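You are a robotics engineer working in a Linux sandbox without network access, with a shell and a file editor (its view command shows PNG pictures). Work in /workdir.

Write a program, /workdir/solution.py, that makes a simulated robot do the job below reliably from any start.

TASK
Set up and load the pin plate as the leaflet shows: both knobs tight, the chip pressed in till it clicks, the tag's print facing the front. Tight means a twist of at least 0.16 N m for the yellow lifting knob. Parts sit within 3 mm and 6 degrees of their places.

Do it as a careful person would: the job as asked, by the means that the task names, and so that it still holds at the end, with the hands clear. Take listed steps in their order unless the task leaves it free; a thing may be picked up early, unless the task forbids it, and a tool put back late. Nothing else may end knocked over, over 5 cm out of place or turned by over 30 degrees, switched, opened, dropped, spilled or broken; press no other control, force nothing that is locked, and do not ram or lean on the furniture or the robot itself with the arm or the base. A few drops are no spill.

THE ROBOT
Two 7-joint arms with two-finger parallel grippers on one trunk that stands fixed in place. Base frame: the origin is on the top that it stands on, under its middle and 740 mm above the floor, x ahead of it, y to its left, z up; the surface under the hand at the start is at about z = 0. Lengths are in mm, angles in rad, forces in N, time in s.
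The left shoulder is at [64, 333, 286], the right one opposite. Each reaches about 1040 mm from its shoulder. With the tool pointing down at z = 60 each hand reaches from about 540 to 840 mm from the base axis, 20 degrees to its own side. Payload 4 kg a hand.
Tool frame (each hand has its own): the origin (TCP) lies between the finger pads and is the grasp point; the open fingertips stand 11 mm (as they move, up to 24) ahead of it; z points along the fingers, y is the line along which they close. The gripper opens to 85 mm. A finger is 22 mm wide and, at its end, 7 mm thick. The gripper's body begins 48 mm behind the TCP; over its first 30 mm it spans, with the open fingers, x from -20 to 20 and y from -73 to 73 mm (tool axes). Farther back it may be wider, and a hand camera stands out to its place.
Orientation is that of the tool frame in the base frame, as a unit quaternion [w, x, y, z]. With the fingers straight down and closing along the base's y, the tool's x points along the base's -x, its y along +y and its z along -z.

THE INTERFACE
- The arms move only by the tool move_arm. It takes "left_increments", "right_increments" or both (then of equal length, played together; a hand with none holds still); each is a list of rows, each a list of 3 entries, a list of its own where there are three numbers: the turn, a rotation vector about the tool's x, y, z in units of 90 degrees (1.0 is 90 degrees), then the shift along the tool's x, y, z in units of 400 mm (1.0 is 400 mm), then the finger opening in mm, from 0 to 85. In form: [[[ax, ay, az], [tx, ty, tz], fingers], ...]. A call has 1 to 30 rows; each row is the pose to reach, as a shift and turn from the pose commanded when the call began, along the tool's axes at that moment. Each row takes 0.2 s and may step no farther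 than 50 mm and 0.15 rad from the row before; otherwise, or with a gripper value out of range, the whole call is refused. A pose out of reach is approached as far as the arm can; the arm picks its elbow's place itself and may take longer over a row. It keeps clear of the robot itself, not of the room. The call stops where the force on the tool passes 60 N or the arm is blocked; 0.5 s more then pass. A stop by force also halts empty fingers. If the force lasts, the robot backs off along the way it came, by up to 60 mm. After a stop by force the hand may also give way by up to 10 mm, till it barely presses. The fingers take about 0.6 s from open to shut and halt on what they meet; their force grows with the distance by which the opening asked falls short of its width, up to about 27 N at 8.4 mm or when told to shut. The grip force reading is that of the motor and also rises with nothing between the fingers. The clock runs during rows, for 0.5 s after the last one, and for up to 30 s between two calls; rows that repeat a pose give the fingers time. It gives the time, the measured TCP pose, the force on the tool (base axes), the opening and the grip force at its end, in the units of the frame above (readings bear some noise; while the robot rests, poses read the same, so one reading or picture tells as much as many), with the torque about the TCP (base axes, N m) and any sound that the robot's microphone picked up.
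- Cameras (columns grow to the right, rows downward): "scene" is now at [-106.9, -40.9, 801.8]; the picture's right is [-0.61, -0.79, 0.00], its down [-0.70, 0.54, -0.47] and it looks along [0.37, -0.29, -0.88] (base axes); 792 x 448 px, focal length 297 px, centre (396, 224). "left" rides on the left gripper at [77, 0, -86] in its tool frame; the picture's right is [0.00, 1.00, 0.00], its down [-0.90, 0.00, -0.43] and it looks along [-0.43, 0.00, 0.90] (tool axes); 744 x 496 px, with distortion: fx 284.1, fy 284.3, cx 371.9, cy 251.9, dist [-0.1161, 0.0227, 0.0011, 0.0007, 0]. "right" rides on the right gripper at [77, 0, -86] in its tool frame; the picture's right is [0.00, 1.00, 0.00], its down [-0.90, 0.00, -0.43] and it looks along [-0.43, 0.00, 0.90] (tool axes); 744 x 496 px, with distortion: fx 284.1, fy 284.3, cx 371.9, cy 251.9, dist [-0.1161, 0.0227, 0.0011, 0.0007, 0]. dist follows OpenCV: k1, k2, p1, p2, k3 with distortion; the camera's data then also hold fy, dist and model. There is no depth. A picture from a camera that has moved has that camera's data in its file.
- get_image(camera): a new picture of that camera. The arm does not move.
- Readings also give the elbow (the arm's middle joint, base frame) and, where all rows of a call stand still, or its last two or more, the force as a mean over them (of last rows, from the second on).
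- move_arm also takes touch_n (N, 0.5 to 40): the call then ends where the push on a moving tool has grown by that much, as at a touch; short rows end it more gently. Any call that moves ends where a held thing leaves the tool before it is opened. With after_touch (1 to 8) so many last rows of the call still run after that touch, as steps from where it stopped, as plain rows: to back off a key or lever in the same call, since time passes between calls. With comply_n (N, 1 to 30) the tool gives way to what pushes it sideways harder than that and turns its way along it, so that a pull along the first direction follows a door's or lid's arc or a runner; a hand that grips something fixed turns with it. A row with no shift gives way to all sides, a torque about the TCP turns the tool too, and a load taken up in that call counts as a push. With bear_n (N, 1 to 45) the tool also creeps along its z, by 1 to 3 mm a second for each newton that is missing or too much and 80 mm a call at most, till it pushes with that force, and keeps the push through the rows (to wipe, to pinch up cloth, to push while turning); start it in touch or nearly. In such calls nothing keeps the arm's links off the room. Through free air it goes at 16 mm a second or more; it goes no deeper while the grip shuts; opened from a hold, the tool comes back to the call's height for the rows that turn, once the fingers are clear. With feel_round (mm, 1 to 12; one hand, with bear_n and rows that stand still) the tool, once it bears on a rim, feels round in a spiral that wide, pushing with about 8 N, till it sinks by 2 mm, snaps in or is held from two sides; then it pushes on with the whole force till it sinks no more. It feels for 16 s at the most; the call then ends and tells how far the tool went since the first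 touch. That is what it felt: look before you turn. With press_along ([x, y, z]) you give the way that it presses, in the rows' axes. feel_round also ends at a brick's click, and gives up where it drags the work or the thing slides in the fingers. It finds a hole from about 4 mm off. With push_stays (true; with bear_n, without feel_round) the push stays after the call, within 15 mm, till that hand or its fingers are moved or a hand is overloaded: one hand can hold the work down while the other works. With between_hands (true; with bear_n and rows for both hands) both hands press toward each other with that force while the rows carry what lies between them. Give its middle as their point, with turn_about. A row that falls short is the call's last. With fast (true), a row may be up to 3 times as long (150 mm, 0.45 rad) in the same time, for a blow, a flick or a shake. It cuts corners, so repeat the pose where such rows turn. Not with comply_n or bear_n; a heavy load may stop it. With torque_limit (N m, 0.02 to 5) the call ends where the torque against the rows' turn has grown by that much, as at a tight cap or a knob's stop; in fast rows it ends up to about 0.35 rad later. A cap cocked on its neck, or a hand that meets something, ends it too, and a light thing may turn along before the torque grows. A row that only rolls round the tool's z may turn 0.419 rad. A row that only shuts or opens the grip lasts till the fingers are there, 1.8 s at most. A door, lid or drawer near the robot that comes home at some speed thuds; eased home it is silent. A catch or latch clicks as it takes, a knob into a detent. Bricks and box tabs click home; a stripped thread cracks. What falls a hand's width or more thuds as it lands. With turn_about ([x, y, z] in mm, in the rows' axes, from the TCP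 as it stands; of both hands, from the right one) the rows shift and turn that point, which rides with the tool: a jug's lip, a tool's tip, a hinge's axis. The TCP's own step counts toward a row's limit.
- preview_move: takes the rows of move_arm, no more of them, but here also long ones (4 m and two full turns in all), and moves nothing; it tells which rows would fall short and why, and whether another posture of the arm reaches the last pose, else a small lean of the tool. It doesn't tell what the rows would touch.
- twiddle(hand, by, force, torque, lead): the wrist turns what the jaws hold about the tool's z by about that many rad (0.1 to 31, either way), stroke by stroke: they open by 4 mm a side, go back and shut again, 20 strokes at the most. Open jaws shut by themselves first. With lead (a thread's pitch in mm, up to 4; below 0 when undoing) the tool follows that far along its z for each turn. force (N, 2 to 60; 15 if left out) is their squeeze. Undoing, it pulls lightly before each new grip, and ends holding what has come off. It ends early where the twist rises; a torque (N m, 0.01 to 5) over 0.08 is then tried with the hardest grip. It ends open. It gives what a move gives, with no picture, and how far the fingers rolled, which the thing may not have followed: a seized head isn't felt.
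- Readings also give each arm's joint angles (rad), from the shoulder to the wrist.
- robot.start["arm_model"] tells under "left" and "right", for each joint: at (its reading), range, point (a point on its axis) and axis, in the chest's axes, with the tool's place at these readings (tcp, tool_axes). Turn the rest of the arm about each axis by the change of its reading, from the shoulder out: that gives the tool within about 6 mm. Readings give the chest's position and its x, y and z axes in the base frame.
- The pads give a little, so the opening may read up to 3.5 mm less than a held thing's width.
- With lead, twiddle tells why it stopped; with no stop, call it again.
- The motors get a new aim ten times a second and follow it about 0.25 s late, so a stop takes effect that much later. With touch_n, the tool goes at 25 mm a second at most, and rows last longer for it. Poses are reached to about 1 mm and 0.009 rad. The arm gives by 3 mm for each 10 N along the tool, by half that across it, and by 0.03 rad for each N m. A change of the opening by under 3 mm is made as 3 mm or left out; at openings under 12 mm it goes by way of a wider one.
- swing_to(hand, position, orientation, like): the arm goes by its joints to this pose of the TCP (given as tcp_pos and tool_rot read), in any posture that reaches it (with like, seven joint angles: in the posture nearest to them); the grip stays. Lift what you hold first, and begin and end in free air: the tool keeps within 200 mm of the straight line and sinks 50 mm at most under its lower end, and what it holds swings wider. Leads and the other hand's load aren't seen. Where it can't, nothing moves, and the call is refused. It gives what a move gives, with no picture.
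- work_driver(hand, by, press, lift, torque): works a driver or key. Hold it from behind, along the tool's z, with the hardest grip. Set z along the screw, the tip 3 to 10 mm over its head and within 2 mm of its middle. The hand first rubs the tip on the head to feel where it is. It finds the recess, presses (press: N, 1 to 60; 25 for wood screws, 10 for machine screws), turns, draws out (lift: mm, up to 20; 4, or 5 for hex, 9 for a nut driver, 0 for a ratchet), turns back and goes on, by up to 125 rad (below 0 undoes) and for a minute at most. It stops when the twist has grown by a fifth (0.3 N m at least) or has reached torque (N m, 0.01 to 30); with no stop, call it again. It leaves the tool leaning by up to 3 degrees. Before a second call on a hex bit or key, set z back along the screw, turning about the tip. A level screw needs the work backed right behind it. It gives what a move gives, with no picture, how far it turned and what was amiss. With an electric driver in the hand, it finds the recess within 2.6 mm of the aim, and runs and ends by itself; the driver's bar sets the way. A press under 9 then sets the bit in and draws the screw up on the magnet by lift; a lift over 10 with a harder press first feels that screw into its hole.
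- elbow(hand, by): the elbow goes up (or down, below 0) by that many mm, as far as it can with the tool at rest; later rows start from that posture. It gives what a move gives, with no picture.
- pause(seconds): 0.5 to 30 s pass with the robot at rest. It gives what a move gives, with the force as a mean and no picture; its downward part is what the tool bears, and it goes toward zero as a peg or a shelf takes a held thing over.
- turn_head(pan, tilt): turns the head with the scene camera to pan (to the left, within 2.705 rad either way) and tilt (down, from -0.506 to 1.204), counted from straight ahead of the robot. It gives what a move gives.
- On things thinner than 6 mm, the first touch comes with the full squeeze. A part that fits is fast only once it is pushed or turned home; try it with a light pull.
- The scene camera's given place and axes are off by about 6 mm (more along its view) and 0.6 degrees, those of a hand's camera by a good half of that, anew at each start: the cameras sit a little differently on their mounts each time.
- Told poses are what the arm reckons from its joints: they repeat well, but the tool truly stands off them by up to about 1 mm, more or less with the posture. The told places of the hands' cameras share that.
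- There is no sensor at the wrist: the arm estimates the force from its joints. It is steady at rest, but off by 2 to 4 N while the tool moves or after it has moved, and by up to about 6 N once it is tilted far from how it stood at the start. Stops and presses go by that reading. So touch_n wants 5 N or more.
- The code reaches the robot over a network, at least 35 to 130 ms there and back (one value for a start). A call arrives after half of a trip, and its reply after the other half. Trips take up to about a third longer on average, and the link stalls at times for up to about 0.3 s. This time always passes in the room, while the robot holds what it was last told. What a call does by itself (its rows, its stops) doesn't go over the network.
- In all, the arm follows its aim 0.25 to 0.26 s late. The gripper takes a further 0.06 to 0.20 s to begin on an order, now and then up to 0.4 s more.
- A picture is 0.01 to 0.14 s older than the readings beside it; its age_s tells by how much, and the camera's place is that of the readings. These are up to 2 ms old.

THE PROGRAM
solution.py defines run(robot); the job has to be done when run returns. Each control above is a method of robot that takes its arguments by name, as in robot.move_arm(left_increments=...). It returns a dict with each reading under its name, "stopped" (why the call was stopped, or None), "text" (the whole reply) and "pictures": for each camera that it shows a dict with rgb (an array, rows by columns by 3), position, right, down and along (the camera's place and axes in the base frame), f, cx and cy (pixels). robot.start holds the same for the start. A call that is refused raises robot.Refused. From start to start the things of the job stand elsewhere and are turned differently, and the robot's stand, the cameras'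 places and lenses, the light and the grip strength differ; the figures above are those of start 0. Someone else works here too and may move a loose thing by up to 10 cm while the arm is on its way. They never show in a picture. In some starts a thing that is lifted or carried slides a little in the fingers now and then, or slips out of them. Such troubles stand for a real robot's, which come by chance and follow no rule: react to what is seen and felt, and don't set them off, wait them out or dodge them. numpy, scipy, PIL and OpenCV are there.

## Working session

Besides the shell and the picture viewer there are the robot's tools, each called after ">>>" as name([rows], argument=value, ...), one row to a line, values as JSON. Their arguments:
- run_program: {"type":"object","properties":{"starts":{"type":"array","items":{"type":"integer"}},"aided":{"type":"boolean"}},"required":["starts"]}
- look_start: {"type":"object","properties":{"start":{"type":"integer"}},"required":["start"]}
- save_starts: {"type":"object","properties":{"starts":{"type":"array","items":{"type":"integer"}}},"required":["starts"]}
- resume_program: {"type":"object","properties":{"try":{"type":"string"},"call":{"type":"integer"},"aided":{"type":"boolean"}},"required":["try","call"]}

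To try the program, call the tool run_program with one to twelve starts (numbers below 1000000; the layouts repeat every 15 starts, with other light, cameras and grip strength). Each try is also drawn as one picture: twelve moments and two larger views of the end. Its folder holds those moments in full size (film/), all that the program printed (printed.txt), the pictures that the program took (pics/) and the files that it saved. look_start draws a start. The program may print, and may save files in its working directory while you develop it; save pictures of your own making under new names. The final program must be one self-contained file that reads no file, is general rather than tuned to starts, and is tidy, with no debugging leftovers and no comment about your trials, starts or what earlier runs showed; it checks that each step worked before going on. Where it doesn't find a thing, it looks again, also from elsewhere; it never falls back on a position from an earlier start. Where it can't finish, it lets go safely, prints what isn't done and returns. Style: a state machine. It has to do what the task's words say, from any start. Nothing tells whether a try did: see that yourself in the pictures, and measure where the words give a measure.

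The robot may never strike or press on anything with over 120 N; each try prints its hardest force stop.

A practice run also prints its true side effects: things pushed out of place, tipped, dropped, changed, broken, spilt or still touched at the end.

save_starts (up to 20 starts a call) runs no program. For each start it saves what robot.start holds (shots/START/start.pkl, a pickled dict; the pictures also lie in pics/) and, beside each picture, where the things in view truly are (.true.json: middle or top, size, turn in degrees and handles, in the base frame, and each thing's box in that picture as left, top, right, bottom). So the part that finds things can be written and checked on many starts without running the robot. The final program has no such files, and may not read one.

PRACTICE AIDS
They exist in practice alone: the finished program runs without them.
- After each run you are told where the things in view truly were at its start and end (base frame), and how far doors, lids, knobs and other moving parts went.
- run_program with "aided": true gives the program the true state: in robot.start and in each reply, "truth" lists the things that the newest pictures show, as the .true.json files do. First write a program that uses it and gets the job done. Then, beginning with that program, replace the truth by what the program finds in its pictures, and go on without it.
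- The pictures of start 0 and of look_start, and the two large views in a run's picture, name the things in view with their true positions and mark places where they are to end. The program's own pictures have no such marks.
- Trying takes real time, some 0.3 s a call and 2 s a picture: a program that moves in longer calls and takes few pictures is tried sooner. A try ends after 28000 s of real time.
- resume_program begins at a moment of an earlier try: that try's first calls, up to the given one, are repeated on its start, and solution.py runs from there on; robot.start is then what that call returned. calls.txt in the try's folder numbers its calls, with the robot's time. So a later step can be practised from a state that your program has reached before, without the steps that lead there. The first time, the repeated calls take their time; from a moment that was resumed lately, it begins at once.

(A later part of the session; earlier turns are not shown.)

```bash
cd /workdir; cat src/00_head.py src/05_job.py src/10_arm.py
```

```text
"""Sets up and loads the pin plate as the leaflet shows.

Order of work: twelve pins; tag, chip and both knobs; four billets.
The state machine is `Job`, at the end of this file:

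    survey  -> choose, or leave once all is done
    choose  -> fetch -> lift -> carry -> seat (-> thread) -> release -> choose or survey
    choose  -> press or tighten -> choose
    choose  -> survey after each step of the leaflet, or drag -> survey
    Setback -> recover -> carry, survey or leave

Units are mm, rad, N and s, in the base frame unless a name says otherwise.
"""
import copy
import itertools
from contextlib import contextmanager
from dataclasses import dataclass, field
from functools import cached_property

import cv2
import numpy as np
from scipy.ndimage import gaussian_filter, label, map_coordinates, maximum_filter
from scipy.optimize import least_squares
from scipy.spatial.transform import Rotation

SIDES = ("right", "left")
UP = np.array([0.0, 0.0, 1.0])


class Setback(Exception):
    """A step did not work out; the state machine looks again and retries."""


# ---------------------------------------------------------------- geometry

def vec(*values):
    return np.array(values, float)


def norm(v):
    return np.linalg.norm(v, axis=-1)


def unit(v):
    return v / np.maximum(norm(v), 1e-9)[..., None]


def turn(rotvec):
    return Rotation.from_rotvec(rotvec).as_matrix()


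def turn_of(matrix):
    return Rotation.from_matrix(matrix).as_rotvec()


def about(axis, angle):
    """Rotation matrices about the y (1) or z (2) axis, for an array of angles."""
    angle = np.asarray(angle, float)
    i, j = (axis + 1) % 3, (axis + 2) % 3
    m = np.zeros(angle.shape + (3, 3))
    m[..., axis, axis] = 1
    m[..., i, i] = m[..., j, j] = np.cos(angle)
    m[..., j, i] = np.sin(angle)
    m[..., i, j] = -np.sin(angle)
    return m


def level(angle):
    """The level unit vector with this compass angle."""
    return np.stack([np.cos(angle), np.sin(angle), np.zeros_like(angle)], -1)


def tool_axes(heading, lean):
    """A tool with level jaws. Its camera stands out toward `heading`, and its
    fingers point that way by `lean` from straight down."""
    return about(2, heading) @ about(1, -np.asarray(lean)) @ np.diag([1.0, -1.0, -1.0])


# ------------------------------------------------- the job, from the leaflet

@dataclass(frozen=True)
class Kind:
    """A kind of part. Its profile lists (height, radius) from foot to head; the tag's radius
    is half its thickness. The fingers take it between the two heights of `body`."""
    name: str
    profile: tuple
    body: tuple

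    @property
    def radius(self):
        return max(radius for _, radius in self.profile)

    @property
    def length(self):
        return self.profile[-1][0]


PIN = Kind("pin", ((0, 4.0), (12, 4.0), (12, 6.0), (36, 6.0), (42, 3.0)), (12, 36))
TAG = Kind("tag", ((0, 1.5), (48, 1.5)), (0, 48))
CHIP = Kind("chip", ((0, 12.0), (20, 12.0)), (0, 20))
KNOB = Kind("knob", ((0, 8.0), (8, 8.0), (8, 14.6), (30, 14.6)), (8, 30))
BRASS = Kind("brass billet", ((0, 16.0), (60, 16.0)), (0, 60))
ALUMINIUM = Kind("aluminium billet", ((0, 22.0), (60, 22.0)), (0, 60))
BILLETS = (BRASS, ALUMINIUM)
KINDS = (*BILLETS, KNOB, CHIP, TAG, PIN)

PIN_SHANK = 12.0
TAG_WIDTH = 50.0
# The 3 mm allowed, less the doubt in measuring it.
BILLET_LEEWAY = 2.2

WORK_AREA = vec(-150, -960), vec(430, 200)

# The plate's frame has its origin under the plate's middle and x toward the word FRONT.
PLATE_HALF, PLATE_TOP = vec(95, 160), 20.0
RACK_HALF, RACK_TOP = vec(75, 34), 16.0
RACKS = (vec(30, -260), vec(30, 260))
RACK_HOLES = [rack + vec(x, y) for rack in RACKS for x in (-16, 20, 56) for y in (-18, 18)]
RACK_SLOT, RACK_SLOT_FLOOR = vec(-30, -260), 3.0
HOLE_RADIUS = 4.2
STUDS, STUD_TOP = (vec(0, -130), vec(0, 130)), 28.0
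POCKET, POCKET_FLOOR = vec(66, 128), 12.5
SLOT, SLOT_FLOOR = vec(-68, -122), 7.0
# What is fixed, as blocks (middle, half size, top): the plate and the racks, each with its lugs and bolts, and the studs.
BLOCKS = [((0, 0), *block) for block in ((PLATE_HALF, PLATE_TOP), ((12, 182), 6), ((4, 176), 9))]
BLOCKS += [(rack, *block) for rack in RACKS for block in ((RACK_HALF, RACK_TOP), ((12, 55), 4), ((5, 51), 6))]
BLOCKS += [(stud, (4, 4), STUD_TOP) for stud in STUDS]
NESTS = ((vec(-46, 52), BRASS), (vec(-46, -52), ALUMINIUM), (vec(46, 52), ALUMINIUM), (vec(46, -52), BRASS))


def nest_holes(middle, billet):
    """The three holes whose pins hold this kind of billet."""
    first = np.pi if billet is BRASS else 0.0
    reach = billet.radius + PIN.radius + 0.7
    return [middle + reach * level(first + k * 2 * np.pi / 3)[:2] for k in range(3)]


PLATE_HOLES = np.array([(*hole, PLATE_TOP) for middle, _ in NESTS for kind in BILLETS for hole in nest_holes(middle, kind)])


@dataclass
class Plate:
    """Where the plate is, with the racks that are bolted down beside it."""
    origin: np.ndarray
    yaw: float

    def at(self, local, z):
        local = np.asarray(local, float)
        flat = local @ about(2, self.yaw)[:2, :2].T
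        return self.origin + np.concatenate([flat, np.broadcast_to(z, local.shape[:-1])[..., None]], -1)

    def local(self, point):
        return (np.asarray(point)[..., :2] - self.origin[:2]) @ about(2, self.yaw)[:2, :2]

    def floor(self, point):
        """The height of whatever fixed surface is under a point."""
        local = self.local(point)
        z = np.where((np.abs(local) < PLATE_HALF).all(-1), PLATE_TOP, 0.0)
        for rack in RACKS:
            z = np.where((np.abs(local - rack) < RACK_HALF).all(-1), RACK_TOP, z)
        return z + self.origin[2]

    def hides(self, points, eye):
        """Whether the bench, a rack or the plate is in the way from each point to `eye`."""
        hidden = np.zeros(points.shape[:-1], bool)
        for top in self.origin[2] + vec(0, RACK_TOP, PLATE_TOP):
            below = points[..., 2] < top - 2
            sight = eye - points[below]
            hidden[below] |= self.floor(eye - sight * (eye[2] - top) / sight[:, 2:]) >= top
        return hidden


@dataclass(eq=False)
class Part:
    """A part: the middle of its foot, and its axes. Its z runs from foot to head; a tag's x is out of its print."""
    kind: Kind
    foot: np.ndarray
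    frame: np.ndarray = field(default_factory=lambda: np.eye(3))

    @property
    def axis(self):
        return self.frame[:, 2]

    @property
    def middle(self):
        return self.foot + self.axis * self.kind.length / 2

    @property
    def head(self):
        return self.foot + self.axis * self.kind.length

    @property
    def upright(self):
        return self.axis[2] > 0.9

    @property
    def on_end(self):
        return abs(self.axis[2]) > 0.9

    @property
    def lying(self):
        return abs(self.frame[2, 0]) > 0.7 if self.kind is TAG else not self.on_end

    @property
    def tilt(self):
        """How far it is from standing or lying squarely."""
        return np.arccos(min(np.abs(self.frame[2]).max(), 1))

    @property
    def leaning(self):
        return self.tilt > 0.06

    @property
    def span(self):
        """The heights of its lowest and its highest point."""
        x, y, z = np.abs(self.frame[2])
        across = x * TAG.radius + y * TAG_WIDTH / 2 if self.kind is TAG else np.hypot(x, y) * self.kind.radius
        return self.middle[2] + vec(-1, 1) * (across + z * self.kind.length / 2)

    def put(self, place):
        self.foot, self.frame = place.foot, place.frame

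    def moved(self, shift, spin=np.zeros(3)):
        """The part shifted, and turned about its middle."""
        return centred(self.kind, self.middle + shift, turn(spin) @ self.frame)

    def contains(self, points, margin=0.0):
        x, y, z = np.moveaxis((points - self.foot) @ self.frame, -1, 0)
        radius = np.interp(z, *zip(*self.kind.profile)) + margin
        within = (np.abs(x) < radius) & (np.abs(y) < TAG_WIDTH / 2 + margin) if self.kind is TAG else np.hypot(x, y) < radius
        return within & (z > -margin) & (z < self.kind.length + margin)

    def balls(self):
        """Balls (x, y, z, radius) that cover it."""
        kind = self.kind
        across, radius = ((-20, -10, 0, 10, 20), 7.0) if kind is TAG else ((0,), 1.15 * kind.radius)
        heights = np.linspace(0.55 * radius, kind.length - 0.55 * radius, int(kind.length / radius) + 1)
        return np.array([(*(self.foot + self.frame @ vec(0, y, z)), radius) for y in across for z in heights])

    def block(self, obstacles):
        kind = self.kind
        if kind is TAG:
            obstacles.box(self.middle, (2, TAG_WIDTH / 2, kind.length / 2), self.frame)
        elif self.on_end and not self.leaning:
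            obstacles.post(self.middle, kind.radius, self.middle[2] + kind.length / 2)
        else:
            obstacles.box(self.middle, (kind.radius, kind.radius, kind.length / 2), self.frame)


def centred(kind, middle, frame):
    return Part(kind, middle - frame[:, 2] * kind.length / 2, frame)


@dataclass(eq=False)
class Goal:
    """A place for a part. The fingertips stay above `ground` there. A part that has yet to be
    pressed or screwed home stands `proud` of its place. Step 0 is only a halt on the way.
    The hand aims off the place by `trim`, and may let go up to `drop` above it."""
    step: int
    place: Part
    ground: float
    proud: float = 0.0
    drop: float = 0.0
    trim: np.ndarray = field(default_factory=lambda: np.zeros(3))
    part: Part = None
    done: bool = False

    @property
    def entry(self):
        return self.place.moved((self.proud + self.drop) * UP)

    @property
    def depth(self):
        return self.ground - self.place.span[0]

    @property
    def screwed(self):
        return self.place.kind is KNOB and self.step > 0

    def met_by(self, part):
        """Whether a part that is at this goal sits as it should. Only a billet has room to be off the middle."""
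        astray = part.kind in BILLETS and norm(part.middle - self.place.middle) > BILLET_LEEWAY
        return not astray and not part.leaning and norm(turn_of(part.frame.T @ self.place.frame)) < 0.5

    def allow_for(self, part):
        """Trims the aim after a part has ended up amiss: back toward the middle
        or, if it has caught on a rim, the way that it leans from there."""
        self.trim += (2.5 * part.axis if part.leaning else 0.6 * (self.place.middle - part.middle)) * (1, 1, 0)


def standing(kind, plate, local, z):
    return Part(kind, plate.at(local, z), about(2, plate.yaw))


def leaflet_goals(plate):
    top, pin_foot = plate.origin[2] + PLATE_TOP, PLATE_TOP - PIN_SHANK
    goals = [Goal(1, standing(PIN, plate, hole, pin_foot), top) for nest in NESTS for hole in nest_holes(*nest)]
    goals += [Goal(2, standing(TAG, plate, SLOT, SLOT_FLOOR), top)]
    goals += [Goal(2, standing(CHIP, plate, POCKET, POCKET_FLOOR), top, 6.0)]
    goals += [Goal(2, standing(KNOB, plate, stud, PLATE_TOP), top + 8, STUD_TOP - PLATE_TOP) for stud in STUDS]
    goals += [Goal(3, standing(kind, plate, middle, PLATE_TOP), top - PIN_SHANK + PIN.length) for middle, kind in NESTS]
    return goals


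def rack_places(plate):
    top = plate.origin[2] + RACK_TOP
    places = [Goal(0, standing(PIN, plate, hole, RACK_TOP - PIN_SHANK), top) for hole in RACK_HOLES]
    return places + [Goal(0, standing(TAG, plate, RACK_SLOT, RACK_SLOT_FLOOR), top)]


# -------------------------------------------------------------- kinematics

class Arm:
    """Forward and inverse kinematics of one arm, for arrays of postures."""

    AXES = (2, 1, 2, 1, 2, 1, 2)
    FLANGE = np.diag([-1.0, -1.0, 1.0])

    def __init__(self, start, side):
        model = start["arm_model"][side]
        points = np.array(model["point"] + [model["tcp"]], float)
        axes = unit(np.array(model["axis"], float))
        for i, angle in enumerate(model["at"]):
            back = turn(-axes[i] * angle)
            points[i + 1:] = (points[i + 1:] - points[i]) @ back.T + points[i]
            axes[i + 1:] = axes[i + 1:] @ back.T
        points += start["chest position"]
        self.sign = np.round(axes[:, 1] + axes[:, 2])
        self.limits = np.array(model["range"], float)
        self.root = points[0]
        self.links = np.diff(points, axis=0)
        self.shoulder = vec(*points[0, :2], points[1, 2])
        self.upper, self.fore, self.hand = np.diff(points[[1, 3, 5, 7], 2])

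    def forward(self, q):
        """The seven joints' places and the TCP (..., 8, 3), and the tool's axes."""
        angles = np.asarray(q) * self.sign
        frame = np.eye(3)
        points = [np.broadcast_to(self.root, angles.shape[:-1] + (3,))]
        for i, axis in enumerate(self.AXES):
            frame = frame @ about(axis, angles[..., i])
            points.append(points[-1] + frame @ self.links[i])
        return np.stack(points, -2), frame @ self.FLANGE

    @staticmethod
    def _zyz(m, flip):
        return (np.arctan2(flip * m[..., 1, 2], flip * m[..., 0, 2]),
                flip * np.arccos(np.clip(m[..., 2, 2], -1, 1)),
                np.arctan2(flip * m[..., 2, 1], -flip * m[..., 2, 0]))

    def inverse(self, pos, axes, style):
        """Postures for tool poses, and whether each reaches its pose. A style
        is (swivel of the elbow, sign of joint 2, sign of joint 6)."""
        swivel, shoulder_flip, wrist_flip = np.moveaxis(np.asarray(style), -1, 0)
        wrist = pos - self.hand * axes[..., 2]
        aim = wrist
        for _ in range(3):
            ahead, span = unit(aim - self.shoulder), norm(aim - self.shoulder)
            cosine = (span ** 2 - self.upper ** 2 - self.fore ** 2) / (2 * self.upper * self.fore)
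            bend = np.arccos(np.clip(cosine, -1, 1))
            rise = np.arctan2(self.fore * np.sin(bend), self.upper + self.fore * np.cos(bend))
            across = unit(np.cross(UP, ahead))
            over = np.cross(ahead, across)
            c, s = np.cos(swivel)[..., None], np.sin(swivel)[..., None]
            y = c * across - s * over
            z = np.cos(rise)[..., None] * ahead + np.sin(rise)[..., None] * (c * over + s * across)
            upper = np.stack([np.cross(y, z), y, z], -1)
            rest = np.swapaxes(upper @ about(1, bend), -1, -2) @ axes @ self.FLANGE
            q = np.stack(self._zyz(upper, shoulder_flip) + (bend,) + self._zyz(rest, wrist_flip), -1)
            q = q * self.sign
            miss = pos - self.forward(q)[0][..., 7, :]
            aim = aim + miss
        return q, norm(miss) < 2.0

    def rolled(self, q, angle):
        """Postures with the tool rolled about its own z."""
        return q + np.eye(7)[6] * self.sign[6] * angle

    def lowered(self, q, drop, steps=4):
        """The postures in which rows end that lower the tool: the robot moves its joints as little as it can."""
        for _ in range(steps):
            points, axes = self.forward(q[:, None] + 1e-4 * np.eye(8, 7, -1))
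            spins = axes[:, 1:] @ np.swapaxes(axes[:, :1], -1, -2)
            rates = np.concatenate([points[:, 1:, 7] - points[:, :1, 7], spins[..., (2, 0, 1), (1, 2, 0)]], -1) / 1e-4
            q = q - np.linalg.pinv(rates)[:, 2] * drop / steps
        return q

    def slack(self, q):
        """How far each joint is from its nearer end."""
        return np.minimum(q - self.limits[:, 0], self.limits[:, 1] - q)

    def balls(self, q):
        """Balls that cover the moving links: (..., n, 3) middles, and their radii."""
        p = self.forward(q)[0]
        spans = ((1, 3, (0.3, 0.45, 0.6, 0.75, 0.9, 1.0), 56), (3, 5, (0.2, 0.4, 0.6, 0.8, 1.0), 50),
                 (5, 6, (0.25, 0.5, 0.75), 42))
        middles = [p[..., a, :] * (1 - t) + p[..., b, :] * t for a, b, ts, _ in spans for t in ts]
        return np.stack(middles, -2), np.array([r for _, _, ts, r in spans for _ in ts], float)


def fingertip(opening):
    """How far the fingertips stand ahead of the TCP at an opening."""
    link = 57.0
    return 24.0 - link + np.sqrt(link ** 2 - max(opening / 2 - 6.0, 0.0) ** 2)


def hand_balls(opening):
    """Balls (x, y, z, radius) that cover the gripper and its cameras, in the tool frame."""
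    tip, half = fingertip(opening), opening / 2
    knee = vec(53 + 0.12 * opening, -68 - 0.28 * opening)
    balls = []
    for s in (-1, 1):
        balls += [(x, s * (half + 3.5), tip - back, 3.9) for x in (-7.7, 7.7) for back in (3.3, 12, 21, 30)]
        balls += [(0, s * (half + 8), tip - back, 6.5) for back in (12, 23, 34)]
        for x in (-9, 9):
            balls += [(x, s * (half + out), tip - 46, 10) for out in (8, 22)] + [(x, s * (half / 2 + 10), tip / 2 - 52, 11)]
            for t in (0.5, 1.0):
                y, z = vec(half + 24, tip - 50) * (1 - t) + knee * t
                balls.append((x, s * y, z, 12))
        balls += [(0, s * 12, -68, 20), (0, s * 22, -92, 23), (83, s * 8, -103, 22), (62, s * 26, -160, 25)]
    balls += [(0, 0, z, 39) for z in (-132, -165)] + [(55, 0, -120, 14), (-41, 0, -92, 16), (-41, 0, -114, 16)]
    return np.array(balls, float)


def carry(balls, pos, axes):
    """The middles of tool-frame balls at tool poses: (..., n, 3)."""
    return pos[..., None, :] + balls[:, :3] @ np.swapaxes(axes, -1, -2)


class Obstacles:
    """Upright cylinders, boxes and capsules that the arm has to stay out of."""

    def __init__(self):
        self.posts, self.boxes, self.capsules = [], [], []

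    def post(self, place, radius, top):
        self.posts.append((place[0], place[1], radius, top))

    def box(self, middle, half, axes):
        self.boxes.append((np.asarray(middle, float), np.asarray(half, float), axes))

    def capsule(self, a, b, radius):
        self.capsules.append((np.asarray(a, float), np.asarray(b, float), radius))

    def gap(self, middles, radii):
        """The least distance from each set of balls (..., n, 3) to anything."""
        gap = np.full(middles.shape[:-1], 1e3)
        if self.posts:
            posts = np.array(self.posts)
            low = middles[..., 2] - radii < posts[:, 3].max() + 30
            p = middles[low][:, None, :]
            out = np.hypot(p[..., 0] - posts[:, 0], p[..., 1] - posts[:, 1]) - posts[:, 2]
            over = p[..., 2] - posts[:, 3]
            d = np.hypot(np.maximum(out, 0), np.maximum(over, 0)) + np.minimum(np.maximum(out, over), 0)
            gap[low] = np.minimum(gap[low], d.min(-1))
        for middle, half, axes in self.boxes:
            out = np.abs((middles - middle) @ axes) - half
            gap = np.minimum(gap, norm(np.maximum(out, 0)) + np.minimum(out.max(-1), 0))
        for a, b, radius in self.capsules:
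            gap = np.minimum(gap, segment_gap(middles, a, b) - radius)
        return (gap - radii).min(-1)


def segment_gap(points, a, b):
    """Distance from points to the segment a-b."""
    t = np.clip(((points - a) * (b - a)).sum(-1) / np.maximum(((b - a) ** 2).sum(-1), 1e-9), 0, 1)
    return norm(points - a - t[..., None] * (b - a))
```

```bash
cd /workdir; cat src/20_plan.py src/25_grasp.py src/30_hand.py
```

```text
# ---------------------------------------------------------------- planning

# The robot keeps its hands this far from each arm's column, and reckons with a bulge at the back of the wrist.
COLUMN_RADIUS = 61.0
LINK_RADIUS = 60.0
# The elbow's housing stands out to both sides of the links.
ELBOW_RADIUS = 76.0
WRIST_BULGE = np.array([(-47.0, 0, -145, 20)])
# Close to the right arm's base there is work that needs the elbow fully bent.
LEAST_SLACK = vec(0.04, 0.04, 0.04, 0.0, 0.04, 0.04, 0.04)
# A load is carried low and over the bench: the TCP stays between these corners.
CARRY_SPACE = vec(-110, -860, 0), vec(385, 170, 210)
STYLES = np.array([(swivel, s2, s6) for swivel in np.radians([-50, -32, -16, 0, 16, 32, 50])
                   for s2 in (1, -1) for s6 in (1, -1)])


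class Planner:
    """Chooses postures and clear joint paths for one arm, in a given state of the room."""

    def __init__(self, arm, columns, fixtures, things, travel_height):
        self.arm, self.columns, self.fixtures, self.things, self.travel_height = arm, columns, fixtures, things, travel_height
        self.random = np.random.default_rng(0)

    def hand_gap(self, pos, axes, balls):
        balls = np.r_[balls, WRIST_BULGE]
        middles = carry(balls, pos, axes)
        return np.minimum(self.things.gap(middles, balls[:, 3]), self.columns.gap(middles, balls[:, 3]))

    def fits(self, pos, axes, balls):
        """Whether the hand touches nothing at these poses."""
        return (self.hand_gap(pos, axes, balls) > 0.5) & (self.fixtures.gap(carry(balls, pos, axes), balls[:, 3]) > 0.3)

    def solid(self, points):
        return np.min([each.gap(points[..., None, :], 0.0) for each in (self.columns, self.fixtures, self.things)], 0) < 0

    def link_gap(self, q):
        middles, radii = self.arm.balls(q)
        joints, axes = self.arm.forward(q)
        gap = np.minimum(self.things.gap(middles, radii), self.fixtures.gap(middles, radii))
        gap = np.minimum(gap, self.columns.gap(middles[..., 7:, :], radii[7:]))
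        rough = np.array([(0, 0, -20, 45), (0, 45, -75, 30), (0, -45, -75, 30), (83, 0, -103, 26), (62, 0, -160, 45)])
        own = segment_gap(carry(rough, joints[..., 7, :], axes), joints[..., 1:2, :], joints[..., 3:4, :])
        return np.minimum(gap, (own - rough[:, 3] - LINK_RADIUS).min(-1))

    def elbow_gap(self, q):
        return self.things.gap(self.arm.forward(q)[0][..., 3:4, :], ELBOW_RADIUS)

    def postures(self, pos, axes, balls, rise=0.0, roll=0.0):
        """Ways to hold the tool at any of the poses given, to `roll` it there, and to lift it straight
        up by `rise`. Gives each way's cost, the index of its pose, and its posture at the top."""
        heights = np.linspace(0, rise, 3 if rise else 1)
        gaps = [self.hand_gap(pos + h * UP, axes, balls) for h in np.linspace(0, rise, 6 if rise else 1)]
        gaps += [self.hand_gap(pos, axes @ about(2, angle), balls) - 5 for angle in np.linspace(0, roll, 13 if roll else 0)]
        gap = np.min(gaps, 0)
        free = (gap > 0.5) & self.fits(pos, axes, balls)
        pose, style = (grid.ravel() for grid in np.meshgrid(np.flatnonzero(free), np.arange(len(STYLES))))
        cost = 0.12 * np.maximum(12 - gap[pose], 0) + 0.5 * np.abs(STYLES[style, 0]) + 0.2 * (STYLES[style, 2] < 0)
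        q = below = np.zeros((0, 7))
        for h in heights:
            if not len(pose):
                return cost, pose, q[:0]
            q, good = self.arm.inverse(pos[pose] + h * UP, axes[pose], STYLES[style])
            slack = np.minimum(self.arm.slack(q), self.arm.slack(self.arm.rolled(q, roll)))
            good &= (slack > LEAST_SLACK).all(-1) & (q[:, 3] > 0.25) & (np.abs(q[:, 2]) < 1.9) & (np.abs(q[:, 5]) > 0.12)
            if h:
                good &= np.abs(q - below).max(-1) < 0.7
            pose, style, cost, q, slack = pose[good], style[good], cost[good], q[good], slack[good]
            links = self.link_gap(q)
            strain = (np.interp(slack, (0, 0.05, 0.3), (4, 0.75, 0)).sum(-1) + 3 * np.maximum(0.45 - np.abs(q[:, 5]), 0)
                      + 2 * np.maximum(0.7 - q[:, 3], 0) + 0.03 * np.maximum(30 - links, 0))
            good = links > 3
            pose, style, cost, q = pose[good], style[good], (cost + strain / len(heights))[good], q[good]
            below = q
        # The elbow drifts on the way down, which ends a little under the pose.
        elbow = self.elbow_gap(q)
        near = elbow < 2 * rise
        elbow[near] = np.minimum(elbow[near], self.elbow_gap(self.arm.lowered(q[near], rise + 8)))
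        good = elbow > 8
        return (cost + 0.05 * np.maximum(40 - elbow, 0))[good], pose[good], q[good]

    def _room(self, q, balls, loaded):
        joints, axes = self.arm.forward(q)
        pos = joints[..., 7, :]
        height = (carry(balls, pos, axes)[..., 2] - balls[:, 3]).min(-1)
        inside = np.minimum(pos - CARRY_SPACE[0], CARRY_SPACE[1] - pos).min(-1) + (0 if loaded else 1e3)
        gaps = self.hand_gap(pos, axes, balls), self.link_gap(q), self.elbow_gap(q)
        return np.stack([*gaps, height - self.travel_height + 12, inside + 12], -1)

    def path(self, start, goal, balls, loaded):
        """Postures to pass through, so that each straight joint move between them is clear, or None.
        Branches of clear moves grow from both ends till two of them meet."""
        ends = self._room(np.array([start, goal]), balls, loaded)

        def clear(a, b):
            q = np.linspace(a, b, int(np.abs(b - a).max() / 0.06) + 3)
            need = np.full((len(q), ends.shape[1]), 12.0)
            for end, room in zip((start, goal), ends):
                need = np.minimum(need, room - 2 + 25 * np.abs(q - end).max(-1)[:, None])
            return (self._room(q, balls, loaded) >= need).all()

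        if clear(start, goal):
            return [goal]
        low, high = self.arm.limits[:, 0] + 0.1, self.arm.limits[:, 1] - 0.1
        trees, ways = ([[start]], [[goal]]), []
        for attempt in range(3000):
            own, other = trees[attempt % 2], trees[1 - attempt % 2]
            stray = self.random.normal(0, min(0.15 + attempt / 200, 0.9), 7) * vec(1, 0.7, 0.7, 0.9, 0.8, 0.8, 0.6)
            aim = np.clip(start + self.random.uniform(-0.1, 1.1) * (goal - start) + stray, low, high)
            branch = min(own, key=lambda branch: norm(branch[-1] - aim))
            via = branch[-1] + (aim - branch[-1]) * self.random.uniform(0.3, 1)
            if self._room(via[None], balls, loaded).min() < 16 or not clear(branch[-1], via):
                continue
            own.append(branch + [via])
            facing = min(other, key=lambda branch: norm(branch[-1] - via))
            if clear(via, facing[-1]):
                way = own[-1] + facing[::-1]
                ways.append(shortened(way if own is trees[0] else way[::-1], clear))
            if ways and len(ways) + attempt / 100 > 6:
                return min(ways, key=lambda way: (norm(np.diff(way, axis=0)) + 0.3).sum())[1:]
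        return None


def shortened(way, clear):
    """A list of postures without those that a clear move can skip."""
    if len(way) < 3:
        return way
    farthest = next((i for i in range(len(way) - 1, 1, -1) if clear(way[0], way[i])), 1)
    return way[:1] + shortened(way[farthest:], clear)


def travel_cost(a, b):
    change = np.abs(a - b)
    return 0.35 * change.max(-1) + 0.08 * change.sum(-1)


# ------------------------------------------------------------------ grasps

PAD_HALF_WIDTH, PAD_LENGTH = 11.0, 37.0
HEADINGS = np.radians(np.arange(0, 360, 15))


@dataclass
class Grasp:
    """A part as it sits in the jaws (in the tool frame), the width that they take
    it by, and how far that is from the firmest hold."""
    part: Part
    width: float
    shy: float = 0.0

    def poses(self, part):
        """The tool poses, with level jaws and from above, that hold it where `part` is."""
        by_ends = abs(self.part.axis[1]) > 0.5
        spins = np.zeros(1) if part.kind is TAG else vec(0, np.pi) if by_ends or not part.on_end or part.leaning else HEADINGS
        axes = part.frame @ about(2, spins) @ self.part.frame.T
        axes = axes[(np.abs(axes[:, 2, 1]) < 0.3) & (axes[:, 2, 2] < -0.45)]
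        return part.foot - axes @ self.part.foot, axes


def make_grasps(kind, frame, stands, cramped):
    """The firmest hold that has a part's axes at `frame` in the tool frame, some shallower ones and, if room is
    `cramped`, some off its middle. In each of the `stands` (part, ground) the fingertips stay above the ground."""
    width = vec(2 * kind.radius, TAG_WIDTH if kind is TAG else 2 * kind.radius, kind.length)[np.abs(frame[1]).argmax()]
    tip = fingertip(width)
    # A tag that lies flat offers only its thin edges, so the fingertips go right down for it.
    flat = kind is TAG and any(part.lying for part, _ in stands)

    def firmness(feet):
        line = feet[:, None, :] + np.arange(kind.body[0], kind.body[1] + 0.5)[:, None] * frame[:, 2]
        inside = np.minimum(PAD_HALF_WIDTH - np.abs(line[..., 0]), PAD_LENGTH / 2 - np.abs(line[..., 2] - tip + PAD_LENGTH / 2))
        hold = np.clip(inside + 0.5 + 2.5 * flat, 0, 3.5).sum(-1) + 0.1 * np.maximum(inside, 0).sum(-1)
        return (hold + 0.01 * line[..., 2].mean(-1)) * (line[..., 2].min(-1) >= -25)

    attitudes = [Grasp(Part(kind, np.zeros(3), frame), width).poses(part)[1] for part, _ in stands]
    if not all(len(axes) for axes in attitudes):
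        return []
    feet = np.stack(np.meshgrid(np.arange(-60, 60.5), -frame[1, 2] * kind.length / 2, np.arange(-40, 85.5)), -1).reshape(-1, 3)
    for (part, ground), axes in zip(stands, attitudes):
        corners = vec((-PAD_HALF_WIDTH, 0, tip), (PAD_HALF_WIDTH, 0, tip)) - feet[:, None, :]
        feet = feet[(corners @ axes[0, 2]).min(-1) + part.foot[2] >= ground + (2.9 if part.on_end else 0.1 if flat else 1.2)]
    if not len(feet):
        return []
    firmest = feet[firmness(feet).argmax()]
    grasps = []
    for aside, shy in itertools.product((0, -6, 6, -12, 12) if cramped else (0,), (0,) if flat else (0, 5, 10)):
        foot = feet[norm(feet - firmest - vec(aside, 0, shy)).argmin()]
        if firmness(foot[None])[0] >= 12 + 3 * shy and not any(norm(foot - other.part.foot) < 3 for other in grasps):
            grasps.append(Grasp(Part(kind, foot, frame), width, norm(foot - firmest)))
    return grasps


# ------------------------------------------------------------------ motion

class Hand:
    """One arm of the robot, moved by absolute tool poses."""

    def __init__(self, robot, readings, side):
        self.robot, self.readings, self.side = robot, readings, side
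        self.arm = Arm(robot.start, side)
        self.asked = min(self.opening, 85.0)
        self.aim = self.pos, self.axes
        self.heard = ""

    def _read(self, name):
        return self.readings[f"{self.side}_{name}"]

    @property
    def pos(self):
        return np.array(self._read("tcp_pos"), float)

    @property
    def axes(self):
        return Rotation.from_quat(np.roll(self._read("tool_rot"), -1)).as_matrix()

    @property
    def joints(self):
        return np.array(self._read("joint angles"), float)

    @property
    def force(self):
        return np.array(self._read("contact_force"), float)

    @property
    def opening(self):
        return float(self._read("opening"))

    @property
    def twist(self):
        """The torque against turning clockwise, seen from above."""
        return float(self._read("ft_torque")[2])

    def call(self, control, **arguments):
        try:
            reply = getattr(self.robot, control)(**arguments)
        except self.robot.Refused as refusal:
            raise Setback(f"{control} was refused: {refusal}") from refusal
        self.readings.update(reply)
        self.heard += str(reply.get("heard", ""))
        return reply

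    def rows(self, poses):
        pos, axes = self.aim
        return [[(turn_of(axes.T @ a) / (np.pi / 2)).tolist(), (axes.T @ (p - pos) / 400).tolist(), self.asked]
                for p, a in poses]

    def follow(self, poses, **options):
        """Passes through tool poses, one row each. Rows count from the pose last
        commanded, so `aim` has to keep step with that."""
        start = self.aim[0]
        reply = self.call("move_arm", **{f"{self.side}_increments": self.rows(poses)}, **options)
        self.aim = poses[-1]
        if "row's line" in (reply["stopped"] or ""):
            way = unit(poses[-1][0] - start)
            self.aim = start + way * (way @ (self.pos - start)), poses[-1][1]
        elif reply["stopped"] or "bear_n" in options or "out of reach" in reply["text"]:
            self.aim = self.pos, self.axes
        return reply

    def line(self, pos=None, axes=None, step=30.0):
        """Poses on a straight way from the present aim; what is left out stays as it is."""
        start, frame = self.aim
        shift = np.zeros(3) if pos is None else pos - start
        spin = np.zeros(3) if axes is None else turn_of(axes @ frame.T)
        count = int(min(max(norm(shift) / step, norm(spin) / 0.12) + 1, 28))
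        return [(start + share * shift, turn(share * spin) @ frame) for share in np.arange(1, count + 1) / count]

    def move(self, pos=None, axes=None, step=30.0):
        self._expect_no_stop(self.follow(self.line(pos, axes, step)))

    def touch(self, pos, axes=None, force=8.0):
        """Goes gently toward a pose. True if it met something on the way."""
        reply = self.follow(self.line(pos, axes, 4.0), touch_n=force)
        if "leant on" in reply["text"]:
            raise Setback(f"the {self.side} arm leant on something")
        if "row's line" in (reply["stopped"] or ""):
            return True
        self._expect_no_stop(reply)
        return False

    def bear_down(self, force, rows, **options):
        """Presses straight down for some rows. Gives why the call stopped, if it did."""
        down = (self.aim[1].T @ -UP).tolist()
        return self.follow([self.aim] * rows, bear_n=force, press_along=down, **options)["stopped"]

    def push(self, most):
        """Presses straight down by small steps, giving way to the side, till something
        snaps or the force passes `most`. Then it eases off where it stands."""
        for _ in range(20):
            if "snap" in self.heard or self.force[2] > most:
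                break
            self.move(self.aim[0] + 0.25 * self.force * (1, 1, 0) - 2 * UP)
        self.move(self.pos)

    def follows(self, *shifts):
        """How far the last of these shifts truly moves the hand. It then goes back the way it came."""
        start = self.pos
        for shift in shifts:
            before = self.pos
            self.move(start + shift, step=2)
        moved = norm(self.pos - before)
        self.move(start + shifts[0], step=2)
        self.move(start, step=2)
        return moved

    def rolling(self, angle, sink=0.0):
        """Poses that roll an upright tool clockwise as seen from above, and lower it by `sink`."""
        pos, axes = self.aim
        shares = np.linspace(0, 1, int(abs(angle) / 0.4) + 2)[1:]
        return [(pos - share * sink * UP, axes @ about(2, share * angle)) for share in shares]

    def roll(self, angle, sink=0.0):
        self._expect_no_stop(self.follow(self.rolling(angle, sink)))

    def can_roll(self, angle):
        reply = self.robot.preview_move(**{f"{self.side}_increments": self.rows(self.rolling(angle))})
        return "every row is in reach" in reply["text"]

    def grip(self, opening):
        self.asked = float(np.clip(opening, 0, 85))
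        self.follow([self.aim] * 2)

    def _expect_no_stop(self, reply):
        if reply["stopped"] or "out of reach" in reply["text"]:
            raise Setback(f"the {self.side} arm fell short: {reply['stopped'] or 'out of reach'}")

    def swing(self, q, splits=4):
        """Goes straight to a posture; in halves where the robot refuses the whole, or
        where the tool would swing so wide or so low that it would choose a way of its own."""
        way = self.arm.forward(np.linspace(self.joints, q, 21))[0][:, 7]
        wide = segment_gap(way, way[0], way[-1]).max() > 110 or way[:, 2].min() < way[[0, -1], 2].min() - 25
        if (wide and splits) or not self._swung(q):
            if not splits:
                raise Setback(f"the {self.side} arm may not swing there")
            self.swing((self.joints + q) / 2, splits - 1)
            self.swing(q, splits - 1)

    def _swung(self, q):
        joints, axes = self.arm.forward(q)
        try:
            reply = self.call("swing_to", hand=self.side, position=joints[7].tolist(), like=q.tolist(),
                              orientation=np.roll(Rotation.from_matrix(axes).as_quat(), 1).tolist())
        except Setback:
            return False
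        miss = np.inf if reply["stopped"] else norm(self.pos - joints[7])
        self.aim = (joints[7], axes) if miss < 3 else (self.pos, self.axes)
        if miss > 15:
            raise Setback(f"the {self.side} arm did not arrive: {reply['stopped']}")
        return True

    def balls(self):
        """Balls (x, y, z, radius) that cover the column, the arm and the hand as they stand."""
        column = [(*self.arm.shoulder[:2], z, 50) for z in range(110, 320, 30)]
        hand = hand_balls(self.opening)
        return np.r_[column, np.c_[self.arm.balls(self.joints)], np.c_[carry(hand, self.pos, self.axes), hand[:, 3]]]

    def capsules(self, q):
        """The arm in a posture, as an obstacle for the other one."""
        p, axes = self.arm.forward(q)
        camera = p[7] + axes @ vec(70, 0, -130)
        return [(p[1], p[3], 70), (p[3], p[5], LINK_RADIUS), (p[5], p[6], 65), (p[6], p[7], 90), (camera, camera, 65)]
```

```bash
cd /workdir; cat src/50_cell.py
```

```text
# ------------------------------------------- the robot, and what it knows

CAMERA = vec(77, 0, -86)
# A camera's place, and the tool's heading and lean in degrees.
PARKING = {"right": ((120, -770, 420), 270, 0), "left": ((330, 400, 420), 180, 0)}
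LOOKOUTS = {
    "right": (((80, -660, 400), 180, 5), ((50, -570, 380), 250, 0), ((340, -400, 330), 350, 0),
              ((350, -230, 330), 20, -10), ((330, -480, 250), 300, -10), ((290, -700, 390), 330, 0)),
    "left": (((130, -110, 380), 180, 5), ((230, -280, 300), 230, 20), ((310, -60, 390), 330, 5)),
}
LEANS = np.radians(np.arange(-180, 180, 11.25))
TIP_LEANS = np.radians(np.arange(-40, 41, 5))
STROKE = np.pi


@dataclass
class Station:
    """A tool pose at a part or its place, and the posture that is `rise` above it."""
    cost: float
    hand: Hand
    pos: np.ndarray
    axes: np.ndarray
    rise: float
    above: np.ndarray

    def cost_from(self, q):
        return self.cost + travel_cost(q, self.above)

    def resembles(self, other):
        return self.hand is other.hand and norm(self.pos - other.pos) < 25 and np.trace(self.axes.T @ other.axes) > 2.85


@dataclass
class Transfer:
    """One hand's way to take a part to a goal in one grip."""
    cost: float
    part: Part
    goal: Goal
    grasp: Grasp
    opening: float
    pick: Station
    place: Station
    setbacks: int = 0

    @property
    def gripped(self):
        return max(self.grasp.width - 4, 1) < self.pick.hand.opening < self.grasp.width + 2.5


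@dataclass
class Drag:
    """A way to move a part along with the shut fingertips: on top of a round one, or behind a tag."""
    part: Part
    station: Station
    shift: np.ndarray


class Cell:
    """The two arms, and the room as last seen."""

    def __init__(self, robot):
        self.readings = dict(robot.start)
        self.hands = {side: Hand(robot, self.readings, side) for side in SIDES}
        self.mounts = {side: np.zeros(6) for side in SIDES}
        self.plate, self.bench = None, None
        self.parts, self.shunned, self.drags, self.tried, self.holds = [], [], [], [], {}
        self.random = np.random.default_rng(0)
        self.parking = {side: self.viewpoint(hand, *PARKING[side], alone=True) for side, hand in self.hands.items()}

    def partner(self, hand):
        return self.hands[SIDES[1 - SIDES.index(hand.side)]]

    @property
    def travel_height(self):
        return max([60.0] + [part.span[1] for part in self.parts]) + 18

    def planner(self, hand, without=None, other=None):
        """A planner for one arm, with the other arm in the posture `other`."""
        columns, fixtures, things = Obstacles(), Obstacles(), Obstacles()
        for shoulder in (each.arm.shoulder for each in self.hands.values()):
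            columns.capsule(shoulder * (1, 1, 0), shoulder, COLUMN_RADIUS)
        fixtures.box((70, 0, -50), (360, 1000, 50), np.eye(3))
        # The robot's mast and head, the wall, and the neighbouring job.
        things.post((0, 0), 52, 85)
        things.box((15, 0, 95), (68, 35, 22), np.eye(3))
        things.capsule((0, 0, 100), (-150, 0, 740), 35)
        things.capsule((-130, 0, 790), (-130, 0, 790), 110)
        things.box((-385, 0, 500), (100, 1500, 1000), np.eye(3))
        things.box((70, 600, 0), (360, 600 - WORK_AREA[1][1], 150), np.eye(3))
        # Until the leaflet is found, the whole back of the bench is kept clear for it.
        things.box(*leaflet_box(*(self.bench and self.bench.leaflet or (vec(30, -400, 0), 0.0, 500))))
        if self.plate:
            for middle, half, top in BLOCKS:
                fixtures.box(self.plate.at(middle, 0), (*half, top), about(2, self.plate.yaw))
        for part in self.parts:
            if part is not without:
                part.block(things)
        if other is not None:
            for capsule in self.partner(hand).capsules(other):
                things.capsule(*capsule)
        return Planner(hand.arm, columns, fixtures, things, self.travel_height)

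    # ---- going places

    def go(self, hand, q, balls, load=None):
        planner = self.planner(hand, load, self.partner(hand).joints)
        path = load and planner.path(hand.joints, q, balls, True) or planner.path(hand.joints, q, balls, False)
        if not path:
            raise Setback(f"the {hand.side} arm has no clear way")
        for posture in path:
            hand.swing(posture)

    def viewpoint(self, hand, camera, heading, lean, alone=False):
        """An easy posture that has the hand's camera at a place, or None."""
        offsets = vec(-30, -20, -10, 0, 10, 20, 30)
        axes = tool_axes(np.radians(heading + offsets), np.radians(np.full(len(offsets), lean)))
        planner = self.planner(hand, other=None if alone else self.partner(hand).joints)
        cost, pose, q = planner.postures(vec(*camera) - axes @ CAMERA, axes, hand_balls(85))
        cost = cost + travel_cost(q, hand.joints) + 0.1 * np.maximum(np.abs(offsets[pose]) - 10, 0)
        easy = (q[:, 5] > 0) & (planner.link_gap(q) > 15) if len(q) else []
        return q[easy][cost[easy].argmin()] if np.any(easy) else None

    def park(self, hand):
        q = self.parking[hand.side]
        if norm(hand.arm.forward(q)[0][7] - hand.pos) > 10:
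            self.go(hand, q, hand_balls(hand.opening))

    def arrive(self, station, opening):
        """Brings an empty hand over a station, with the other arm out of the way."""
        hand = station.hand
        self.park(self.partner(hand))
        hand.grip(opening)
        self.go(hand, station.above, hand_balls(opening))

    # ---- looking

    def picture(self, hand):
        """A view with its camera where the arm reckons it, so that what it shows is right for that arm."""
        picture = hand.call("get_image", camera=hand.side)["pictures"][hand.side]
        return View(picture, hand.side, self.mounts[hand.side], np.r_[hand.balls(), self.partner(hand).balls()])

    def anchor(self, view):
        """Places a view's camera by those of the plate's holes that no part hides."""
        holes = self.plate.at(PLATE_HOLES[:, :2], PLATE_HOLES[:, 2])
        view.holes = spot_holes(view, self.plate, PLATE_HOLES[in_sight(holes, view.origin, self.parts, 7)], 3.0)
        settle(view, self.plate, self.mounts[view.side])
        return view

    def bias(self, hand, point):
        """How far the arm's own reckoning of a point on the plate is off, as its camera shows."""
        view = self.picture(hand)
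        origin, axes = view.origin, view.axes
        self.anchor(view)
        return origin + axes @ view.axes.T @ (point - view.origin) - point

    def look_around(self, stray, focus):
        """Views of the whole work area, from places up to `stray` away
        from the usual lookouts, and from close around `focus` if it is given."""
        views = []
        for side, first in zip(SIDES, (0, 45)):
            hand = self.hands[side]
            self.park(self.partner(hand))
            hand.grip(85)
            headings = range(first, 360, 90) if focus is not None else ()
            close = [(vec(*focus[:2], 220) + 85 * level(np.radians(heading)), heading, 0) for heading in headings]
            for camera, heading, lean in [*LOOKOUTS[side], *close]:
                away = stray * self.random.uniform(-1, 1, (6, 4)) * np.linspace(1, 0, 6)[:, None]
                options = (self.viewpoint(hand, camera + off[:3] * (1, 1, 0.4), heading + 0.6 * off[3], lean) for off in away)
                q = next((q for q in options if q is not None), None)
                if q is not None:
                    self.go(hand, q, hand_balls(85))
                    views.append(self.picture(hand))
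        if not self.plate:
            self._find_plate(views)
        for view in views:
            view.correct(self.mounts[view.side])
            self.anchor(view)
        self.bench = Bench(views, self.plate, [np.zeros(3), self.hands["right"].arm.root])
        return views

    def _find_plate(self, views):
        matches = [(match_plate(view), len(view.holes[0])) for view in views]
        plate, holes = max(matches, key=lambda match: match[1], default=(None, 0))
        if not holes:
            raise Setback("the plate is not in sight")
        plate, mounts = calibrate(views, plate, self.mounts)
        for view in views:
            view.correct(mounts[view.side])
            view.holes = spot_holes(view, plate, PLATE_HOLES, 3.0)
        if min(sum(len(view.holes[0]) for view in views if view.side == side) for side in SIDES) < 30:
            raise Setback("too few of the plate's holes are in sight")
        self.plate, self.mounts = calibrate(views, plate, mounts)

    # ---- planning the work

    def stations(self, hand, part, pos, axes, balls, rise, roll=0.0):
        """The ways to have a hand at any of these poses at a part, with the other arm parked.
        Those that resemble one which has failed cost more."""
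        planner = self.planner(hand, part, self.parking[self.partner(hand).side])
        stations = [Station(cost, hand, pos[pose], axes[pose], rise, q)
                    for cost, pose, q in zip(*planner.postures(pos, axes, balls, rise, roll))]
        for station in stations:
            station.cost += 3 * sum(station.resembles(other) for other in self.shunned)
        return stations

    def tip_stations(self, part, point, width, opening, leans=(0.0,), roll=0.0):
        """The ways to bring either hand's fingertips, as they stand at `width`, down to a point at a part; the easiest first."""
        options = []
        for hand, lean in itertools.product(self.hands.values(), leans):
            axes = tool_axes(HEADINGS, np.full(len(HEADINGS), lean))
            pos = point - axes @ vec(-PAD_HALF_WIDTH * np.sign(lean), 0, fingertip(width))
            for station in self.stations(hand, part, pos, axes, hand_balls(opening), self.travel_height + 4 - point[2], roll):
                options.append((station.cost_from(hand.joints) + 4 * abs(lean), station))
        return [station for _, station in sorted(options, key=lambda option: option[0])]

    def holding(self, hand, without, grasp, opening, spot, roll=0.0):
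        """The stations at which a hand would hold a part at a spot. They are kept in `holds` till the room changes."""
        key = hand, without, opening, roll, *np.r_[grasp.part.foot, grasp.part.frame.flat, spot.foot, spot.frame.flat].round(2)
        if key not in self.holds:
            balls = np.r_[hand_balls(opening), hand_balls(grasp.width)]
            lowest = (spot.balls()[:, 2] - spot.balls()[:, 3]).min()
            self.holds[key] = self.stations(hand, without, *grasp.poses(spot), balls, self.travel_height + 2 - lowest, roll)
        return self.holds[key]

    def grasps(self, part, goal, cramped):
        """The holds that suit a part both where it is and at a goal."""
        stands = (part, self.plate.floor(part.middle)), (goal.place if part.kind is CHIP else goal.entry, goal.ground)
        if part.leaning and part.kind is not TAG and goal.depth > 5:
            return []
        # A tag that lies on its print does not show which way is up: it is first stood in the rack and read.
        if part.kind is TAG and part.frame[2, 0] < -0.7 and goal.step:
            return []
        # A tag is taken by its edges if it lies or is to be laid down, and else by its faces.
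        by_faces = not (part.lying or goal.place.lying)
        headings = vec(0, np.pi) + np.pi / 2 * by_faces if part.kind is TAG else (0.0,)
        frames = [tool_axes(heading, lean).T for lean in ([0.0] if goal.screwed else LEANS) for heading in headings]
        if cramped and not part.on_end:
            frames += [tool_axes(0.0, lean).T @ about(0, end) for lean in LEANS for end in (-np.pi / 2, np.pi / 2)]
        return [grasp for frame in frames for grasp in make_grasps(part.kind, frame, stands, cramped)]

    def plan(self, parts, goal, cramped=False):
        """The easiest transfer of any of these parts to a goal in one grip, or None."""
        offers = []
        for part in parts:
            for grasp, play in itertools.product(self.grasps(part, goal, cramped), (12, 6, 4) if cramped else (12, 6)):
                leans = vec(*(grasp.poses(spot)[1][0, 2, 0] for spot in (part, goal.entry)))
                handicap = 0.6 * np.abs(leans).sum() + 1.5 * max(-leans[0], 0) + 0.15 * grasp.shy + 0.15 * (12 - play)
                offers += [(handicap, part, grasp, grasp.width + play, hand) for hand in self.hands.values()]
        best, least = None, np.inf
        for handicap, part, grasp, opening, hand in sorted(offers, key=lambda offer: offer[0]):
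            if handicap + 0.5 > least:
                break
            if len(parts) == 1 and not self.holding(hand, part, grasp, opening, part):
                continue
            in_the_way = part if norm(part.middle - goal.place.middle) < 100 else None
            places = self.holding(hand, in_the_way, grasp, opening, goal.entry, goal.screwed * STROKE / 2)
            hopeful = places and handicap + 0.5 + min(place.cost for place in places) < least
            picks = hopeful and self.holding(hand, part, grasp, opening, part)
            if not picks:
                continue
            starts, ends = (np.array([station.above for station in stations]) for stations in (picks, places))
            costs = np.add.outer([pick.cost_from(hand.joints) for pick in picks], [place.cost for place in places])
            costs += handicap + travel_cost(starts[:, None], ends)
            if costs.min() < least:
                i, j = np.unravel_index(costs.argmin(), costs.shape)
                best, least = Transfer(costs.min(), part, goal, grasp, opening, picks[i], places[j]), costs.min()
        return best

    def halts(self, part, upright):
        """Free places where a part can be left, upright or on its side: in a rack, or on the bench, well in reach.
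        It is not laid down again at any of the `tried` places."""
        kind, root = part.kind, self.hands["right"].arm.root
        others = [other for other in self.parts if other is not part]
        for rack in rack_places(self.plate):
            if rack.place.kind is kind and not any(overlap(rack.place, other) for other in others):
                if upright:
                    yield rack
                elif kind is TAG:
                    for side in (-np.pi / 2, np.pi / 2):
                        yield Goal(0, rack.place.moved(UP, side * rack.place.frame[:, 0]), rack.ground)
        if upright and kind is TAG:
            return
        tipped = about(1, -np.copysign(np.pi / 2, part.frame[2, 0]))
        frames, height = ([np.eye(3)], kind.length / 2) if upright else (about(2, np.arange(4) * np.pi / 2) @ tipped, kind.radius)
        spots = self.bench.bare_spots(others if upright else others + self.tried)
        spots.sort(key=lambda spot: abs(norm(spot - root) - 330) + 0.6 * abs(spot[0] - 220))
        for spot, frame in itertools.product(spots[:8], frames):
            # For a firm hold, the fingertips reach past a tag's thin edges.
            yield Goal(0, centred(kind, spot + height * UP, frame), spot[2], drop=5.0 * (kind is TAG))

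    @contextmanager
    def supposing(self, part, *instead):
        """Lets plans be made as if the part were elsewhere, or gone."""
        kept = self.parts, self.holds
        self.parts, self.holds = [other for other in self.parts if other is not part] + list(instead), {}
        try:
            yield
        finally:
            self.parts, self.holds = kept

    def relay(self, part, goal):
        """The first of up to three transfers that bring a part to a goal, or None."""
        def leads_on(halt, goals):
            with self.supposing(part, halt.place):
                return any(self.plan([halt.place], onward) for onward in goals)

        stands = list(itertools.islice((halt for halt in self.halts(part, True) if leads_on(halt, [goal])), 4))
        sides = list(self.halts(part, False)) if stands else []
        for cramped, halt in itertools.product((False, True), stands + sides):
            first = self.plan([part], halt, cramped)
            if first and (halt in stands or leads_on(halt, [goal, *stands])):
                return first
        return None

    def ways_out(self, part, planner):
        """Level shifts that would leave a lying part with more room around it, the best first.
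        None goes the way of an earlier drag that left it where it was."""
        cloud = grid(part.middle - 56, part.middle + 56, 2.0, part.middle[2]).reshape(-1, 3)
        below = cloud * (1, 1, 0) + (part.middle[2] - part.kind.radius + 1.5) * UP
        body, around = below[part.contains(cloud, -1.0)], below[part.contains(cloud, 18)]
        shares = np.linspace(0, 1, 13)[:, None, None]

        def crowd(shift):
            """How hemmed in the part is once it has moved so far: by things around it, and by the arm's column."""
            column = planner.columns.gap((part.middle + shift)[None], 0.0)
            return planner.solid(around + shift).mean() + 0.003 * max(70 - column, 0)

        failed = [unit(drag.shift) for drag in self.drags if norm(drag.part.middle - part.middle) < 5]
        ways = [way for way in level(HEADINGS) if all(way @ other < 0.9 for other in failed)]
        options, now = [], crowd(np.zeros(3))
        for length, way in itertools.product((14, 28, 42, 56, 80), ways):
            # A round part rolls, and so follows only half of what the fingers do across it.
            shift = length * way
            across = (shift - part.axis * (part.axis @ shift)) * (1, 1, 0) * (part.kind is not TAG)
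            moved, end = shift - across / 2, part.middle + shift
            inside = (end > CARRY_SPACE[0]).all() and (end < CARRY_SPACE[1]).all()
            cost = crowd(moved) + 0.0003 * length
            if norm(across) < 15 and inside and self.plate.floor(end) == self.plate.floor(part.middle) and cost < now - 0.01:
                touching = planner.solid(body + shares * moved).sum(-1)
                options += [(cost, shift)] * int(touching.max() <= touching[0])
        return [shift for _, shift in sorted(options, key=lambda option: option[0])]

    def drag(self, part):
        """The best drag that the fingers have room for, or None."""
        planner, stations = self.planner(self.hands["right"], part), None
        for shift in self.ways_out(part, planner)[:15] if part.lying else ():
            if part.kind is TAG:
                back = unit(-shift) * (((part.balls()[:, :3] - part.middle) @ unit(-shift)).max() + 20)
                point = vec(*(part.middle + back)[:2], self.plate.floor(part.middle) + 1.5)
                stations, shift = self.tip_stations(None, point, 0, 0, TIP_LEANS[::2]), shift + 8 * unit(shift)
            elif stations is None:
                stations = self.tip_stations(part, vec(*part.middle[:2], part.span[1]), 0, 0, TIP_LEANS)
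            for station in stations[:200]:
                if planner.fits(np.linspace(station.pos, station.pos + shift, 13), station.axes, hand_balls(0)).all():
                    return Drag(part, station, shift)
        return None

    def make_room(self, part, goal, movable):
        """A transfer that takes away one of the `movable` parts which keeps the fingers from this one, or None."""
        near = sorted(movable, key=lambda other: norm(other.middle - part.middle) - other.kind.radius)
        for other in [other for other in near if other is not part and norm(other.middle - part.middle) < 90][:4]:
            with self.supposing(other):
                helps = self.relay(part, goal)
            for halt in self.halts(other, True) if helps else ():
                transfer = norm(halt.place.middle - part.middle) > 100 and self.plan([other], halt)
                if transfer:
                    return transfer
        return None
```

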